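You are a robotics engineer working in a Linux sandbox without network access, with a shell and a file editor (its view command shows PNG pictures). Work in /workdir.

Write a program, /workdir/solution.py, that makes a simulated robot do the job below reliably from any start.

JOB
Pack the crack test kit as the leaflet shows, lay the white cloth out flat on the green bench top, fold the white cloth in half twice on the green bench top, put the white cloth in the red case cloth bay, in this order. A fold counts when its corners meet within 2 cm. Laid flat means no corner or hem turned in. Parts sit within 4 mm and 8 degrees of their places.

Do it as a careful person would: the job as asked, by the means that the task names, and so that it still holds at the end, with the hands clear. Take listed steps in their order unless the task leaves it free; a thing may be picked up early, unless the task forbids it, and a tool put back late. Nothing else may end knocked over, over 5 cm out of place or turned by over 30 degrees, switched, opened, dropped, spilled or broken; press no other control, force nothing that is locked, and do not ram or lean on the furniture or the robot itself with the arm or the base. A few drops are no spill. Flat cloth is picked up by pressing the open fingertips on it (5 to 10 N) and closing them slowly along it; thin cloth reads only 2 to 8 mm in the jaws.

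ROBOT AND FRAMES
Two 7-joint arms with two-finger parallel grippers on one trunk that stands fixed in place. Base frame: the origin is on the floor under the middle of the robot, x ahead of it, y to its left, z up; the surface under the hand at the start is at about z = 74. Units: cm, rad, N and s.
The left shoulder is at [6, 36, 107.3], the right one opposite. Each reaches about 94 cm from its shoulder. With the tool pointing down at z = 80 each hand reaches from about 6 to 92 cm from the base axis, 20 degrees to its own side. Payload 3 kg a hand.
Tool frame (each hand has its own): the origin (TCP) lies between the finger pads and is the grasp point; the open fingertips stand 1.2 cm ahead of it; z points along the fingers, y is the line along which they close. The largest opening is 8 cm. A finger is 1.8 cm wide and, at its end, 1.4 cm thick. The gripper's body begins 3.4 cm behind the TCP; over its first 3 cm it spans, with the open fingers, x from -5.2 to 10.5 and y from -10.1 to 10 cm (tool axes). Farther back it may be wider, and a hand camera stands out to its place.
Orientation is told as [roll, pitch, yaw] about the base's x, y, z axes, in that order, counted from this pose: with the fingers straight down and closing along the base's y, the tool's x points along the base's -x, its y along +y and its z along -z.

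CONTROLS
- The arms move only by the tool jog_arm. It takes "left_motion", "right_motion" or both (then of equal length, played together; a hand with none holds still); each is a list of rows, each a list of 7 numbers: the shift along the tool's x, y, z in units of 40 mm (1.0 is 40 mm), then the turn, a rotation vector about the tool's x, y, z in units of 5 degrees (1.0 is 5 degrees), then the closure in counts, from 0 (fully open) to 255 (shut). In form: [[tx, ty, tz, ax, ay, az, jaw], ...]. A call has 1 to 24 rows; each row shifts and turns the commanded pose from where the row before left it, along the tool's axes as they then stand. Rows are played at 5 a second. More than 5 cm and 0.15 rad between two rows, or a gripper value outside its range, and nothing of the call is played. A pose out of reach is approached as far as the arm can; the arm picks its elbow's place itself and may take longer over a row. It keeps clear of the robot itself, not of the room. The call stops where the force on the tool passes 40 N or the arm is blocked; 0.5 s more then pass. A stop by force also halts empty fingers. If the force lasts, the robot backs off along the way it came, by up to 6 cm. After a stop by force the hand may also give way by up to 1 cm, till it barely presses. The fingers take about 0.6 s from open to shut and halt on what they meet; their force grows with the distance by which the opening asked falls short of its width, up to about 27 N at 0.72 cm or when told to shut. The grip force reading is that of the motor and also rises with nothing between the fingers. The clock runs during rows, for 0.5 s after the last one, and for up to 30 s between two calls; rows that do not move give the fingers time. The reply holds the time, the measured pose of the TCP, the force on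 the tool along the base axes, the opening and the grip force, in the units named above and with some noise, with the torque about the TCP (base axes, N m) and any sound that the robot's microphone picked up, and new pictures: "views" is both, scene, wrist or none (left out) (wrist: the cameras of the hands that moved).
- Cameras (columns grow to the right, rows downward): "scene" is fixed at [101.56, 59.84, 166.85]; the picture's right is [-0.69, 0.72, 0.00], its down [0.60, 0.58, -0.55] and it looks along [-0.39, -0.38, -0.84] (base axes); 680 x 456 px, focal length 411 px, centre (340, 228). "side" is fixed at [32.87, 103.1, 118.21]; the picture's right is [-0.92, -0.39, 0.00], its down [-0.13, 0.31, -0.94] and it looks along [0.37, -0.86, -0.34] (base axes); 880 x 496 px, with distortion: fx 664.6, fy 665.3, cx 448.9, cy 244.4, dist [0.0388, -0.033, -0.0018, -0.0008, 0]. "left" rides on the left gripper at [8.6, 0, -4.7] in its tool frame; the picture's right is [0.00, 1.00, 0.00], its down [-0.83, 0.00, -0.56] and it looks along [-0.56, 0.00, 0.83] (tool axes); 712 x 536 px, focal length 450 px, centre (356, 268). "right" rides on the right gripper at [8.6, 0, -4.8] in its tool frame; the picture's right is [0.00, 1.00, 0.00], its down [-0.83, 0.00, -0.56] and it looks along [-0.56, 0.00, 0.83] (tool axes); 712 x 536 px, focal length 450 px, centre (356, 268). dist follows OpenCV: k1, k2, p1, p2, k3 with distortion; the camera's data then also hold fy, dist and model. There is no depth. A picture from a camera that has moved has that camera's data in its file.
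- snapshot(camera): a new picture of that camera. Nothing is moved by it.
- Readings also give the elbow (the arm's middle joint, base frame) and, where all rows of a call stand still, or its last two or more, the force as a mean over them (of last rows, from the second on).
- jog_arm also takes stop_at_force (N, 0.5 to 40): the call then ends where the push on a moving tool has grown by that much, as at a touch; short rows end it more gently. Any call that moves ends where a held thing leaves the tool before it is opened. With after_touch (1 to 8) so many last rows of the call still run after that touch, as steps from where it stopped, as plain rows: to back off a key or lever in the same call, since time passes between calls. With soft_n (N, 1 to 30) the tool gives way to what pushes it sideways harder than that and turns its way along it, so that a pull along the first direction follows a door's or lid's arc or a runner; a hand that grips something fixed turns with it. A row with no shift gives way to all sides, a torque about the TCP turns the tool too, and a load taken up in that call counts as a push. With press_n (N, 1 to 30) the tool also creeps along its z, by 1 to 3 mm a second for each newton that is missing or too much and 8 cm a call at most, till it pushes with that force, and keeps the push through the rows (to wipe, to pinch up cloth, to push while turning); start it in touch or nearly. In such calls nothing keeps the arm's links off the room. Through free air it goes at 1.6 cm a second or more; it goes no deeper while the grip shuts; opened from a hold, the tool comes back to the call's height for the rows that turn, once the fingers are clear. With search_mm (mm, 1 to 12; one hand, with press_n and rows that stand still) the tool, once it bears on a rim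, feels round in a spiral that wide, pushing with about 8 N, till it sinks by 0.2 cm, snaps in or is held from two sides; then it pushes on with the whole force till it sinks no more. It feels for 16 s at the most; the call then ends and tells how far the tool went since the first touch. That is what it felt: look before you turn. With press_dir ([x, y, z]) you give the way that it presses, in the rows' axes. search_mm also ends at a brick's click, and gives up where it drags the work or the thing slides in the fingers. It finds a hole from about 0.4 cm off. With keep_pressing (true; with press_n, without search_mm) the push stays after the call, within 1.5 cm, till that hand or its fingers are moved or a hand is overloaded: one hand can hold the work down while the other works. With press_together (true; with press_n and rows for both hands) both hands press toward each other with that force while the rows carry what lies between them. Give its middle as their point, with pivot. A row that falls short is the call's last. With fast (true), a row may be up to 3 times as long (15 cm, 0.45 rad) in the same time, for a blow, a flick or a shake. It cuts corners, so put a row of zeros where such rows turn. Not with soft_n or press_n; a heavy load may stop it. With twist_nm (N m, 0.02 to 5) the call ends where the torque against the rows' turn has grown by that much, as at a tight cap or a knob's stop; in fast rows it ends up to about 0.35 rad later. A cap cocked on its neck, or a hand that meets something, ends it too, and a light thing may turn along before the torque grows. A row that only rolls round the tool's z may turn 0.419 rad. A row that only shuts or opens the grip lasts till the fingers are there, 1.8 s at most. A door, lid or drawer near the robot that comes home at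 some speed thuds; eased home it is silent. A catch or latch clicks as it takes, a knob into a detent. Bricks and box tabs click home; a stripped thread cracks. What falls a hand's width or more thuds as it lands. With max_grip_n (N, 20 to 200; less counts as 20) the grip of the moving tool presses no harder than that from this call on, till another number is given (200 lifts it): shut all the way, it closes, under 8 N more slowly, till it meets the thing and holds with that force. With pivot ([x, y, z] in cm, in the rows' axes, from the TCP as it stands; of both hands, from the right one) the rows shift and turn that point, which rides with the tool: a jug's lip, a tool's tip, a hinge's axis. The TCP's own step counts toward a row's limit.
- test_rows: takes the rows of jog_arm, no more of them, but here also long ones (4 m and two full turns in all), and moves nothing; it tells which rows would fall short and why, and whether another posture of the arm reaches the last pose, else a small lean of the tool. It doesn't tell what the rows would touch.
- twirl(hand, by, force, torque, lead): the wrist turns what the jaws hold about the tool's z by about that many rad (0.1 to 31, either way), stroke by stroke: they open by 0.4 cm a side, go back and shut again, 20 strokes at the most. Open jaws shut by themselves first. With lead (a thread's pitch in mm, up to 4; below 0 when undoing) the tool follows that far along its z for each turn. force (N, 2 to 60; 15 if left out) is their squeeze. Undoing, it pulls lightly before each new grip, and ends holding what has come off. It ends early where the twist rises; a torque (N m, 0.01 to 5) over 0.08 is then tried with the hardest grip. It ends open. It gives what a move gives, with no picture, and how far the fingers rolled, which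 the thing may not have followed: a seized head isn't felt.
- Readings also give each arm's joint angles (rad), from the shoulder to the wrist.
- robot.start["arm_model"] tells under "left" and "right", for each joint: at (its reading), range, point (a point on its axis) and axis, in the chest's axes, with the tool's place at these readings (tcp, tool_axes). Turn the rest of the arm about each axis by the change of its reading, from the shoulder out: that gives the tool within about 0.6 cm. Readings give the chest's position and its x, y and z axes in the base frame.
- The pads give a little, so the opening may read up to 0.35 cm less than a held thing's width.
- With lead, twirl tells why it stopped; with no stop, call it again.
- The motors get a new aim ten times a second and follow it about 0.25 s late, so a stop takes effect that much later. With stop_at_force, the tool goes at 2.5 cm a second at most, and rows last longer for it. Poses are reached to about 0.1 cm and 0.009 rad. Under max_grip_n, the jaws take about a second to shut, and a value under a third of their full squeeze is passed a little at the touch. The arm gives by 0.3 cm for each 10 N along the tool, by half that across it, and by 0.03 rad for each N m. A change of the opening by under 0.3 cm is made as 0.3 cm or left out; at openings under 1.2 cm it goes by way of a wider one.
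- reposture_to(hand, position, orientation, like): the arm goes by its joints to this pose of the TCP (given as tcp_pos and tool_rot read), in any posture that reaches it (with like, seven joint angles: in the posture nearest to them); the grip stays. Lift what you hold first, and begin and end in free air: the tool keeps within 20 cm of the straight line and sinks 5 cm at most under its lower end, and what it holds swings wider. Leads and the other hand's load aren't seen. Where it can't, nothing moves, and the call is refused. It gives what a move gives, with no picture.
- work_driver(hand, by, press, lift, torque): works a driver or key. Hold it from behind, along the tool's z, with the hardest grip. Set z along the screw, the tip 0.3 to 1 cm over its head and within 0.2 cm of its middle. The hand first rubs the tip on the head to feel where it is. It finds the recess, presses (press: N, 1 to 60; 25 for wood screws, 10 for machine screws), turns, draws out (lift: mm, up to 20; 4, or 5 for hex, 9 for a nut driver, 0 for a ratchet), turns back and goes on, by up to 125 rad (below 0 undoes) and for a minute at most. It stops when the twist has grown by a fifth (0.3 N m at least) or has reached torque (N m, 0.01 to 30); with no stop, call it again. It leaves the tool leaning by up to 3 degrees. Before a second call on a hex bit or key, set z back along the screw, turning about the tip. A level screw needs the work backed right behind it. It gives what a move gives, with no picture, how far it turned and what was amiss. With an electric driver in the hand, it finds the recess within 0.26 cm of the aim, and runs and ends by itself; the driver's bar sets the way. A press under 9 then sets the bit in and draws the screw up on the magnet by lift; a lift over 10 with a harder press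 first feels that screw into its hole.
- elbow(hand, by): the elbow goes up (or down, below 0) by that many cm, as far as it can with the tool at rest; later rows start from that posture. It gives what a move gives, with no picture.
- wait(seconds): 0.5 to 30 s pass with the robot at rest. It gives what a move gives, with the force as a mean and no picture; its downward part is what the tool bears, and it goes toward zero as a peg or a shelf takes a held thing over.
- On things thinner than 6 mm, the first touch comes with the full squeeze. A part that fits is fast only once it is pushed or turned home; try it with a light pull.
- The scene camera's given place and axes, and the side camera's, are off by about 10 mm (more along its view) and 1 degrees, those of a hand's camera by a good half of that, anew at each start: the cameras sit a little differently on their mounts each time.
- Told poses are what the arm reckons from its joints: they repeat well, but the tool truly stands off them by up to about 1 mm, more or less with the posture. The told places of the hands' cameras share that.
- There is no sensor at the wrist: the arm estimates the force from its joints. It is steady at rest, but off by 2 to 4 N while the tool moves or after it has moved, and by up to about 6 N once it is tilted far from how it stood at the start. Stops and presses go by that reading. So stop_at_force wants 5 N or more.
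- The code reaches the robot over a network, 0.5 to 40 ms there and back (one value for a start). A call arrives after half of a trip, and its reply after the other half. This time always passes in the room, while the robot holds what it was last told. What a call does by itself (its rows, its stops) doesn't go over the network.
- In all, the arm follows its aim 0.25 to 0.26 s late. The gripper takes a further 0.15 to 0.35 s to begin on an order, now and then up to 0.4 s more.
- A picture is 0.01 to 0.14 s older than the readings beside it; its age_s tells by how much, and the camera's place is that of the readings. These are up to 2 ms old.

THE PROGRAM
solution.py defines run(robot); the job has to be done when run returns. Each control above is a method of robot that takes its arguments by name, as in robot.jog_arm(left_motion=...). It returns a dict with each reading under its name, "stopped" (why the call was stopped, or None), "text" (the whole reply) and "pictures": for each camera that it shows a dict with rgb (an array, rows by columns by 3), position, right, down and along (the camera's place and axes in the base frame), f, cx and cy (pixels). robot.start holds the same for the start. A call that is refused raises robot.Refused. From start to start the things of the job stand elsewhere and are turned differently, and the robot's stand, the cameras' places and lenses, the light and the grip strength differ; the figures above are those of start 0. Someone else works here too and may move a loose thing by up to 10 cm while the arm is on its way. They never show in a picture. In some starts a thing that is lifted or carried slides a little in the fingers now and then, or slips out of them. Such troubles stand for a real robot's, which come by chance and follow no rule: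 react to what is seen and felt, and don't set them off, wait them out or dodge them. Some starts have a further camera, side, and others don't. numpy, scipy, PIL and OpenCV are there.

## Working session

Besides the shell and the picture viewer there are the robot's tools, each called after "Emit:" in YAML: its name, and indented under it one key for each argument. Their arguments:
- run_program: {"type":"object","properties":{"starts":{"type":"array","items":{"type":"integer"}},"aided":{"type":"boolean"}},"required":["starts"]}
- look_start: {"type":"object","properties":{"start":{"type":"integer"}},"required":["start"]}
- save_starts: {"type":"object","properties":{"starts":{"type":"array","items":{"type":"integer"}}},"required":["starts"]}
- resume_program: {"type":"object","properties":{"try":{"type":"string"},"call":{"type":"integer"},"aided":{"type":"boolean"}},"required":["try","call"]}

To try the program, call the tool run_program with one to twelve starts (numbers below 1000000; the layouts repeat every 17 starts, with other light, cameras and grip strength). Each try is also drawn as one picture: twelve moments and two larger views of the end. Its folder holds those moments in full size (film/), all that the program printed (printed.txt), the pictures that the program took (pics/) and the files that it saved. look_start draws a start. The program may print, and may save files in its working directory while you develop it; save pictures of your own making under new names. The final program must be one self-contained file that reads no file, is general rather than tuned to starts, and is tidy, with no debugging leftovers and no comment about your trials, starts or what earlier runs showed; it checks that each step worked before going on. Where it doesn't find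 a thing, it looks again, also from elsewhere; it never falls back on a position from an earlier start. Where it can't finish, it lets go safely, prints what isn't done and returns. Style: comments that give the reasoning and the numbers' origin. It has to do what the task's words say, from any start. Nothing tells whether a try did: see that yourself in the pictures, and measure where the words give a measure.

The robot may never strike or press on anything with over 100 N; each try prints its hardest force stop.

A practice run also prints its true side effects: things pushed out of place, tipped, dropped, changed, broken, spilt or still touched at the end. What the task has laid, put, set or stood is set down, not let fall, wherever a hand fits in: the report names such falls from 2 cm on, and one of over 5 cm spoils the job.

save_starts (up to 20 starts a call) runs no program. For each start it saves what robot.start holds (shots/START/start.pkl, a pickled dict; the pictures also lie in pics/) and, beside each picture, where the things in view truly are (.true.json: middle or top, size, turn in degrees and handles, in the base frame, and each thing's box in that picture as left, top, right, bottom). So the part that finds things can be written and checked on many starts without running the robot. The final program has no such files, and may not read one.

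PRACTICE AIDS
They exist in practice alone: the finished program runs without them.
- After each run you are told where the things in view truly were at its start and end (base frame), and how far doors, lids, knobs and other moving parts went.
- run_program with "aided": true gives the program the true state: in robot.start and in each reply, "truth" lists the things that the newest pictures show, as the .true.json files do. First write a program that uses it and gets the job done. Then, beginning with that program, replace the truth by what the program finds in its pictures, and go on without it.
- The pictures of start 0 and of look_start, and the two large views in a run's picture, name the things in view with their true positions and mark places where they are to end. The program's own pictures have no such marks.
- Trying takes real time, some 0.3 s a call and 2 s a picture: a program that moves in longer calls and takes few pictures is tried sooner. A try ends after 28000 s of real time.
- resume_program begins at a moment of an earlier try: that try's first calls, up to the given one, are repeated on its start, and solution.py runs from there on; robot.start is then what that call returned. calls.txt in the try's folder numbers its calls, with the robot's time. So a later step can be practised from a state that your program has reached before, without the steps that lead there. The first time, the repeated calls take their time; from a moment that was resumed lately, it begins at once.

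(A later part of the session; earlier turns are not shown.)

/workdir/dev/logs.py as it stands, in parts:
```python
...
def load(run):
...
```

```bash
cd /workdir; cat > /tmp/m.py <<'EOF'
import pickle,glob,numpy as np,os,sys
from scipy.spatial.transform import Rotation
for d in sorted(glob.glob('runs/054_start5[1346]')+glob.glob('runs/054_start61'))+['runs/049_start2','runs/053_start2']:
    L=pickle.load(open(d+'/log.pkl','rb')); out=[]
    for i,(n,k,e) in enumerate(L):
        if n=='jog_arm' and 'press_n' in k and i>1:
            for h in ('left','right'):
                m=k.get(h+'_motion')
                if m and len(m)==13 and not np.any(np.abs(np.array(m)[:,:6])>1e-6):
                    b=L[i-1][2]; R=Rotation.from_euler('xyz',e[h+'_tool_rot']).as_matrix()@np.diag([-1,1,-1])
                    dm=R.T@(np.array(e[h+'_moment'])-b[h+'_moment']); m0=R.T@np.array(b[h+'_moment'])
                    out.append('%d%s g%.1f z%.2f r%.3f t%.2f F%.0f M0 %.2f dM %.2f'%(i,h[0],e[h+'_width'],e[h+'_tcp_pos'][2],e[h+'_tool_rot'][0],-e[h+'_tool_rot'][1],e[h+'_wrist_force'][2],m0[0],dm[0]))
    print(os.path.basename(d)); print('  '+'\n  '.join(' | '.join(out[i:i+3]) for i in range(0,len(out),3)))
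EOF
python /tmp/m.py
```

```text
054_start51
  135r g7.0 z75.56 r0.002 t-0.00 F6 M0 0.00 dM 0.20 | 146l g3.0 z75.41 r0.000 t0.01 F7 M0 0.02 dM 0.06 | 146r g3.0 z75.49 r-0.005 t-0.00 F5 M0 0.29 dM -0.22
  167l g3.0 z75.39 r-0.002 t-0.00 F7 M0 -0.06 dM 0.05 | 167r g3.0 z75.45 r-0.007 t0.00 F8 M0 -0.05 dM 0.05 | 184l g3.0 z75.40 r0.000 t-0.00 F6 M0 -0.06 dM 0.04
  184r g2.9 z75.46 r-0.006 t0.00 F4 M0 -0.13 dM -0.02 | 201l g4.9 z75.37 r0.000 t-0.00 F13 M0 -0.09 dM 0.11 | 201r g5.0 z75.46 r-0.004 t-0.00 F12 M0 0.09 dM -0.30
  216r g8.0 z75.54 r0.000 t-0.00 F7 M0 -0.35 dM 0.02 | 227l g3.0 z75.58 r0.004 t0.20 F10 M0 -0.08 dM 0.05 | 227r g3.0 z75.71 r0.005 t0.20 F10 M0 -0.08 dM -0.35
  242l g3.0 z75.71 r0.005 t0.45 F10 M0 -0.23 dM 0.00 | 242r g3.0 z75.70 r0.007 t0.20 F10 M0 -0.08 dM -0.39 | 255r g8.0 z75.54 r0.000 t0.01 F6 M0 0.25 dM -0.25
  266l g2.9 z75.58 r0.002 t0.20 F10 M0 -0.00 dM -0.25 | 266r g3.0 z75.69 r0.009 t0.20 F10 M0 0.20 dM -0.15 | 281l g3.0 z75.65 r-0.005 t0.20 F3 M0 -0.03 dM 0.04
  281r g3.0 z75.71 r0.005 t0.20 F9 M0 0.10 dM -0.05 | 303l g3.0 z75.44 r0.000 t0.00 F7 M0 -0.14 dM -0.03 | 303r g2.9 z75.56 r0.000 t0.00 F7 M0 0.15 dM -0.06
054_start53
  144r g6.9 z75.48 r0.002 t-0.00 F6 M0 -0.06 dM -0.04 | 155l g3.0 z75.45 r0.002 t0.01 F8 M0 0.28 dM -0.26 | 155r g3.0 z75.38 r-0.002 t-0.00 F7 M0 0.10 dM -0.22
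  177l g5.0 z75.47 r0.002 t-0.00 F12 M0 0.12 dM 0.24 | 177r g5.0 z75.38 r0.000 t-0.00 F12 M0 -0.11 dM 0.02 | 193r g8.0 z75.43 r0.002 t0.00 F7 M0 -0.03 dM 0.27
  204l g3.5 z75.68 r0.005 t0.20 F9 M0 0.11 dM 0.16 | 204r g3.6 z75.59 r0.000 t0.20 F10 M0 0.06 dM -0.51 | 224r g8.0 z75.64 r-0.005 t0.00 F6 M0 0.02 dM 0.14
  235l g4.2 z75.60 r-0.010 t0.01 F10 M0 0.05 dM 0.27
054_start54
  178r g7.0 z75.45 r-0.002 t-0.01 F8 M0 -0.01 dM 0.06 | 191l g3.0 z75.40 r0.000 t0.00 F7 M0 -0.02 dM -0.05 | 191r g3.0 z75.39 r0.002 t0.00 F5 M0 0.02 dM -0.08
  212l g4.9 z75.39 r0.000 t0.00 F12 M0 -0.06 dM 0.11 | 212r g5.0 z75.39 r0.000 t-0.00 F11 M0 -0.12 dM 0.09 | 229r g8.0 z75.43 r0.002 t-0.01 F6 M0 -0.32 dM 0.15
  242l g3.6 z75.60 r0.004 t0.21 F10 M0 -0.06 dM -0.19 | 242r g3.6 z75.57 r0.003 t0.20 F9 M0 -0.08 dM 0.00 | 260r g8.0 z75.61 r0.010 t-0.00 F6 M0 -0.12 dM -0.47
  271l g2.6 z75.58 r-0.018 t-0.00 F10 M0 -0.09 dM 0.36 | 283l g3.2 z75.64 r-0.011 t-0.00 F10 M0 -0.03 dM 0.23 | 295l g4.2 z75.61 r-0.016 t0.00 F11 M0 -0.10 dM 0.25
054_start56
  140r g7.0 z75.47 r0.002 t-0.00 F4 M0 0.05 dM 0.06 | 151l g2.9 z75.38 r0.001 t0.01 F7 M0 -0.11 dM 0.08 | 151r g3.0 z75.43 r-0.003 t-0.00 F7 M0 -0.03 dM -0.36
  172l g5.0 z75.39 r0.000 t0.01 F12 M0 -0.22 dM 0.07 | 172r g5.0 z75.41 r-0.004 t-0.00 F12 M0 -0.29 dM -0.22 | 187r g8.0 z75.44 r0.000 t-0.00 F8 M0 -0.15 dM -0.09
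  198l g3.5 z75.57 r0.007 t0.20 F12 M0 -0.07 dM 0.17 | 198r g3.6 z75.63 r-0.002 t0.19 F10 M0 -0.32 dM 0.02 | 218r g8.0 z75.59 r0.007 t0.01 F6 M0 -0.04 dM -0.12
  229l g2.5 z75.70 r-0.007 t0.00 F11 M0 -0.22 dM 0.01 | 241l g3.2 z75.64 r-0.007 t0.01 F10 M0 -0.17 dM -0.01 | 256l g8.0 z77.90 r-0.007 t0.01 F6 M0 1.05 dM -0.87
  267l g8.0 z77.00 r0.011 t-0.00 F6 M0 -0.33 dM 0.01 | 278l g8.0 z76.09 r0.011 t-0.00 F5 M0 -0.36 dM -0.23
054_start61
  146r g7.0 z75.48 r-0.003 t-0.00 F6 M0 -0.23 dM -0.21 | 157l g3.0 z75.40 r0.004 t-0.00 F6 M0 -0.26 dM 0.10 | 157r g3.0 z75.39 r0.000 t0.00 F7 M0 -0.09 dM -0.07
  179l g6.0 z75.39 r0.002 t0.01 F12 M0 0.01 dM 0.13 | 179r g5.9 z75.37 r0.000 t-0.00 F11 M0 0.02 dM -0.32 | 195r g8.0 z75.44 r0.000 t0.00 F6 M0 0.10 dM -0.24
  208l g3.5 z75.61 r0.007 t0.20 F10 M0 -0.22 dM 0.10 | 208r g3.6 z75.60 r0.003 t0.20 F10 M0 -0.12 dM -0.30 | 228r g8.0 z75.67 r0.003 t0.00 F6 M0 -0.12 dM 0.15
  239l g2.6 z75.60 r-0.006 t-0.00 F10 M0 -0.22 dM 0.16
049_start2
  6r g8.0 z75.46 r0.000 t0.00 F7 M0 -0.08 dM -0.23 | 16l g3.5 z75.50 r0.042 t0.03 F10 M0 -0.03 dM 0.23 | 16r g3.6 z75.51 r-0.005 t-0.00 F9 M0 -0.10 dM 0.02
053_start2
  5r g0.0 z75.71 r-0.003 t0.00 F5 M0 -0.01 dM -0.04 | 14l g8.0 z75.53 r0.000 t-0.01 F8 M0 0.06 dM -0.04 | 23l g4.2 z75.49 r-0.004 t0.00 F10 M0 -0.02 dM 0.39
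```

```bash
cd /workdir && wc -l dev/m*.py dev/t1.py dev/t_log.py dev/x_util.py && cat dev/m1_motion.py dev/m2_room.py
```

```text
   171 dev/m1_motion.py
   112 dev/m2_room.py
   168 dev/m3_vision.py
   318 dev/m4_things.py
   152 dev/m5_place.py
   263 dev/m6_pack.py
   127 dev/m7_sheet.py
   506 dev/m8_cloth.py
    32 dev/t1.py
    57 dev/t_log.py
    46 dev/x_util.py
  1952 total
import math
from dataclasses import dataclass, replace

import cv2
import numpy as np
from scipy import ndimage
from scipy.optimize import least_squares
from scipy.spatial.transform import Rotation

BENCH_Z = 74.0
HANDS = ("left", "right")
OTHER = {"left": "right", "right": "left"}
SHOULDER = {"left": np.array([6.0, 36.0, 107.3]), "right": np.array([6.0, -36.0, 107.3])}
TOOL_DOWN = np.diag([-1.0, 1.0, -1.0])
UP = np.array([0.0, 0.0, 1.0])
FINGERTIP = 1.2


class Unfinished(Exception):
    """A step cannot be completed."""


def unit(v):
    v = np.asarray(v, float)
    return v / np.maximum(np.linalg.norm(v, axis=-1, keepdims=True), 1e-9)


def heading(angle):
    return np.array([math.cos(angle), math.sin(angle)])


def wrap(angle, period=2 * math.pi):
    return (angle + period / 2) % period - period / 2


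def at(xy, z):
    return np.array([xy[0], xy[1], z], float)


def turn_z(angle):
    c, s = math.cos(angle), math.sin(angle)
    return np.array([[c, -s, 0.0], [s, c, 0.0], [0.0, 0.0, 1.0]])


@dataclass(frozen=True)
class Pose:
    """A tool pose: place of the TCP, heading, forward tilt of the fingers, sideways roll, opening."""
    p: np.ndarray
    yaw: float = 0.0
    tilt: float = 0.0
    roll: float = 0.0
    gap: float = 8.0

    @property
    def axes(self):
        angles = np.stack(np.broadcast_arrays(self.roll, -self.tilt, self.yaw), -1)
        return Rotation.from_euler("xyz", angles).as_matrix() @ TOOL_DOWN

    def but(self, **changes):
        return replace(self, **changes)

    def moved(self, by):
        return replace(self, p=self.p + by)

    def at_height(self, z):
        return replace(self, p=at(self.p, z))

    def toward(self, other, share):
        return Pose(*(a + (b - a) * share for a, b in zip(
            (self.p, self.yaw, self.tilt, self.roll, self.gap),
            (other.p, other.yaw, other.tilt, other.roll, other.gap))))


class Arms:
    def __init__(self, robot):
        self.robot = robot
        self.reply = robot.start
        self.aim = {}
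        for hand in HANDS:
            self.aim[hand] = Pose(np.zeros(3))
            gap = 0.0 if self.reply[hand + "_grip_force"] > 5 else min(8.0, self.width(hand) + 0.02)
            self.aim[hand] = self.measured(hand).but(gap=gap)

    def width(self, hand):
        return self.reply[hand + "_width"]

    def force(self, hand):
        return np.array(self.reply.get(hand + "_mean force", self.reply[hand + "_wrist_force"]), float)

    def measured(self, hand):
        roll, pitch, yaw = self.reply[hand + "_tool_rot"]
        aim = self.aim[hand]
        return Pose(np.array(self.reply[hand + "_tcp_pos"], float), aim.yaw + wrap(yaw - aim.yaw), -pitch, roll, aim.gap)

    def _steps(self, paths, step, turn):
        now = {hand: self.aim[hand] for hand in paths}
        steps = []
        for goals in zip(*paths.values()):
            goals = dict(zip(paths, goals))
            count = 1
            for hand, goal in goals.items():
                a = now[hand]
                angle = math.hypot(abs(goal.yaw - a.yaw) + abs(goal.roll - a.roll), goal.tilt - a.tilt)
                count = max(count, math.ceil(np.linalg.norm(goal.p - a.p) / step - 1e-6), math.ceil(angle / turn))
            steps += [{hand: now[hand].toward(goals[hand], i / count) for hand in goals} for i in range(1, count + 1)]
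            now = goals
        return steps

    def _rows(self, hand, steps):
        rows, before = [], self.aim[hand]
        for poses in steps:
            pose, axes = poses[hand], before.axes
            turn = Rotation.from_matrix(axes.T @ pose.axes).as_rotvec(degrees=True)
            closure = min(255.0, max(0.0, 255 * (1 - pose.gap / 8)))
            rows.append([float(v) for v in (*(axes.T @ (pose.p - before.p) / 4), *(turn / 5), closure)])
            before = pose
        return rows

    def _follow(self, hand, now):
        """Where the arm fell short or crept, later rows count from where it is. Errors under 0.25 cm
        and 0.013 rad are only the joints' friction, and the command itself is still the aim."""
        aim = self.aim[hand]
        if np.linalg.norm(aim.p - now.p) > 0.25:
            aim = aim.but(p=now.p)
        if Rotation.from_matrix(aim.axes.T @ now.axes).magnitude() > 0.013:
            aim = now.but(p=aim.p)
        self.aim[hand] = aim

    def play(self, paths, step=4.0, turn=0.13, **options):
        """Moves the hands through their lists of poses, in step. Returns why it stopped, or None."""
        steps = self._steps(paths, step, turn)
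        for first in range(0, len(steps), 24):
            chunk = steps[first:first + 24]
            lines = {hand: [self.aim[hand]] + [poses[hand] for poses in chunk] for hand in paths}
            self.reply = self.robot.jog_arm(**{hand + "_motion": self._rows(hand, chunk) for hand in paths}, **options)
            stopped = self.reply["stopped"]
            if "press_n" not in options and any(np.linalg.norm(self.measured(hand).p - line[-1].p) > 2.0 for hand, line in lines.items()):
                stopped = stopped or "the arm fell short"
            for hand, line in lines.items():
                self.aim[hand] = line[-1]
                now = self.measured(hand)
                if stopped:
                    fine = [a.toward(b, s) for a, b in zip(line, line[1:]) for s in np.linspace(0, 1, 11)]
                    self.aim[hand] = min(fine, key=lambda q: np.linalg.norm(q.p - now.p) + 5 * abs(q.yaw - now.yaw) + 5 * abs(q.tilt - now.tilt))
                self._follow(hand, now)
            if stopped:
                return stopped
        return None

    def would_reach(self, paths):
        steps = self._steps(paths, 400.0, 10.0)
        return "fall short" not in self.robot.test_rows(**{hand + "_motion": self._rows(hand, steps) for hand in paths})["text"]

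    def twist(self, hand):
        """The upper arm's roll: 0 with the elbow up. The arm lets it drift to keep other joints off their ends."""
        return abs(self.reply[hand + "_joint angles"][2])

    def reposture(self, hand, pose, like):
        try:
            self.reply = self.robot.reposture_to(hand=hand, position=pose.p.tolist(), orientation=[pose.roll, -pose.tilt, pose.yaw], like=like)
        except self.robot.Refused:
            return
        self.aim[hand] = pose.but(gap=self.aim[hand].gap)
        self._follow(hand, self.measured(hand))

    def move(self, hand, *poses, **options):
        return self.play({hand: list(poses)}, **options)

    def set_gap(self, hand, gap, **options):
        self.aim[hand] = self.aim[hand].but(gap=gap)
        return self.move(hand, self.aim[hand], **options)


# ---------------------------------------------------------------- reach and clearance

@dataclass(frozen=True)
class Column:
    """An obstacle that stands on the bench: a box with rounded corners, up to the height top."""
    middle: np.ndarray
    top: float
    half: tuple = (0.0, 0.0)
    radius: float = 0.0
    yaw: float = 0.0

    def distance(self, points):
        local = np.abs((points[..., :2] - self.middle) @ turn_z(self.yaw)[:2, :2]) - self.half
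        beside = np.linalg.norm(np.maximum(local, 0), axis=-1) + np.minimum(local.max(-1), 0) - self.radius
        above = points[..., 2] - self.top
        return np.hypot(np.maximum(beside, 0), np.maximum(above, 0)) + np.minimum(np.maximum(beside, above), 0)


def lattice(*axes):
    return np.stack(np.meshgrid(*axes, indexing="ij"), -1).reshape(-1, len(axes))


# The rigid part of the hand in the tool frame: body, connector, camera with its bracket.
HAND_POINTS = np.vstack([lattice([-1.7, 1.7], np.linspace(-10.3, 10.3, 11), [-3.4]),
                         lattice([-2.4, 2.4], np.linspace(-10.3, 10.3, 11), [-5.5, -9.5]),
                         lattice([-3.2, 3.2], np.linspace(-10.0, 10.0, 7), [-13.0]),
                         lattice([-5.2, -3.6], [-1.5, 0.0, 1.5], [-4.0, -6.3, -8.6]),
                         lattice([7.4, 9.2, 11.1], [-2.1, 0.0, 2.1], [-4.7, -6.7, -8.8]),
                         lattice([4.8], [-2.0, 2.0], [-7.0])])


def finger_points(gap):
    section = np.array([[0.0, 1.2], [1.4, 1.2], [1.4, -0.3], [2.0, -1.5], [2.6, -2.7]])
    return np.array([[x, side * (gap / 2 + y), z] for x in (-0.9, 0.9) for side in (-1, 1) for y, z in section])


def dot(a, b):
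    return (a * b).sum(-1)


class Postures:
    """How an arm stands, elbow up, for each of a list of tool poses (link lengths from arm_model)."""

    def __init__(self, hand, poses):
        p, yaw, tilt, roll = (np.array(v) for v in zip(*((q.p, q.yaw, q.tilt, q.roll) for q in poses)))
        self.p, self.axes, self.gap = p, Pose(p, yaw, tilt, roll).axes, max(q.gap for q in poses)
        fingers = self.axes[..., 2]
        flange = p - 20.7 * fingers
        wrist = flange + 8.8 * unit(SHOULDER[hand] - flange)
        for _ in range(3):
            span = np.linalg.norm(wrist - SHOULDER[hand], axis=-1)
            line = unit(wrist - SHOULDER[hand])
            left = unit(np.cross(UP, line))
            # Upper arm (32.7) and forearm (39.3) form a triangle; the forearm's axis is 0.21 rad steeper.
            drop = np.arccos(np.clip((39.3 ** 2 + span ** 2 - 32.7 ** 2) / (78.6 * span), -1, 1))[:, None] + 0.21
            forearm = np.cos(drop) * line - np.sin(drop) * np.cross(line, left)
            hinge = np.cross(forearm, fingers)
            # The wrist's hinge is square to forearm and fingers. It stays level when they are in line.
            level = np.abs(dot(fingers, left)) < 0.15
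            across = unit(np.where(level[:, None], left - dot(left, fingers)[:, None] * fingers, hinge))
            wrist = flange - 8.8 * np.cross(fingers, across)
        twist = yaw + wrap(np.arctan2(-dot(across, self.axes[..., 0]), dot(across, self.axes[..., 1])) - yaw)
        twist *= 1 if hand == "left" else -1
        bend = np.arctan2(dot(hinge, across), dot(forearm, fingers))
        # Margins in cm (a rad counts 10): elbow stretched or folded, the last joint's ends, wrist bent
        # too far either way, and a hinge that stands on end.
        self.elbow_spare = np.minimum(71.3 - span, span - 27.0)
        self.spare = np.min([self.elbow_spare, 10 * (1.9 - twist), 10 * (twist + 3.45), 10 * (2.25 - bend),
                             10 * (bend - np.where(level, -0.3, 0.3)), 10 * dot(across, left) - 2], axis=0)
        # Balls that cover the wrist, its housing (13 cm to the arm's left) and the forearm.
        back, side, self.radii = np.array([(0, 0, 5.6), (0, 4, 5.3), (0, 8.5, 5.0), (7, 8, 4.2), (14, 7, 4.0),
                                           (20, 3, 5.5), (27, 0, 6.0)]).T
        self.balls = wrist[:, None] - back[:, None] * forearm[:, None] + side[:, None] * across[:, None]

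    def clearance(self, columns, load=None):
        """The least distance of the arm, and of a load's points (tool frame), from the obstacles.
        These are solid down to the bench, so a clear pose can also be reached straight from above."""
        local = np.vstack([HAND_POINTS, finger_points(self.gap)] + ([] if load is None else [load]))
        points = np.concatenate([self.p[:, None] + local @ self.axes.transpose(0, 2, 1), self.balls], 1)
        radii = np.r_[np.zeros(len(local)), self.radii]
        over_bench = points[:, :len(HAND_POINTS), 2].min(1) - BENCH_Z
        return np.min([over_bench] + [(column.distance(points) - radii).min(1) for column in columns], axis=0)


def between(a, b):
    count = math.ceil(max(np.linalg.norm(b.p - a.p) / 2.0, abs(b.yaw - a.yaw) / 0.2, abs(b.tilt - a.tilt) / 0.2, 1))
    return [a.toward(b, i / count) for i in range(count + 1)]


def route(hand, start, goal, columns, load=None, margin=1.5):
    """Up, across and down: the lowest way that clears everything by the margin."""
    options = []
    for z in np.arange(min(start.p[2], goal.p[2]), max(start.p[2], goal.p[2], 120.0) + 1, 1.5):
        ends = [q.at_height(max(z, q.p[2])) for q in (start, goal)]
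        options.append((Postures(hand, between(*ends)).clearance(columns, load).min(), ends))
        if options[-1][0] >= margin:
            break
    return max(options, key=lambda option: option[0])[1] + [goal]


CAMERA_PLACE = np.array([8.6, 0.0, -4.75])
CAMERA_AXIS = np.array([-0.556, 0.0, 0.831])
CAMERA_SLANT = 0.59


def looking(hand, xy, distance, yaw):
    """The pose from which the hand's camera sees xy in its middle, as steeply as the arm allows."""
    poses = [Pose(np.zeros(3), yaw, slant - CAMERA_SLANT) for slant in sorted(np.arange(-0.4, 0.91, 0.05), key=abs)]
    poses = [q.but(p=at(xy, BENCH_Z) - q.axes @ (CAMERA_PLACE + distance * CAMERA_AXIS)) for q in poses]
    return poses[np.argmax(np.minimum(Postures(hand, poses).spare, 1.0))]
```

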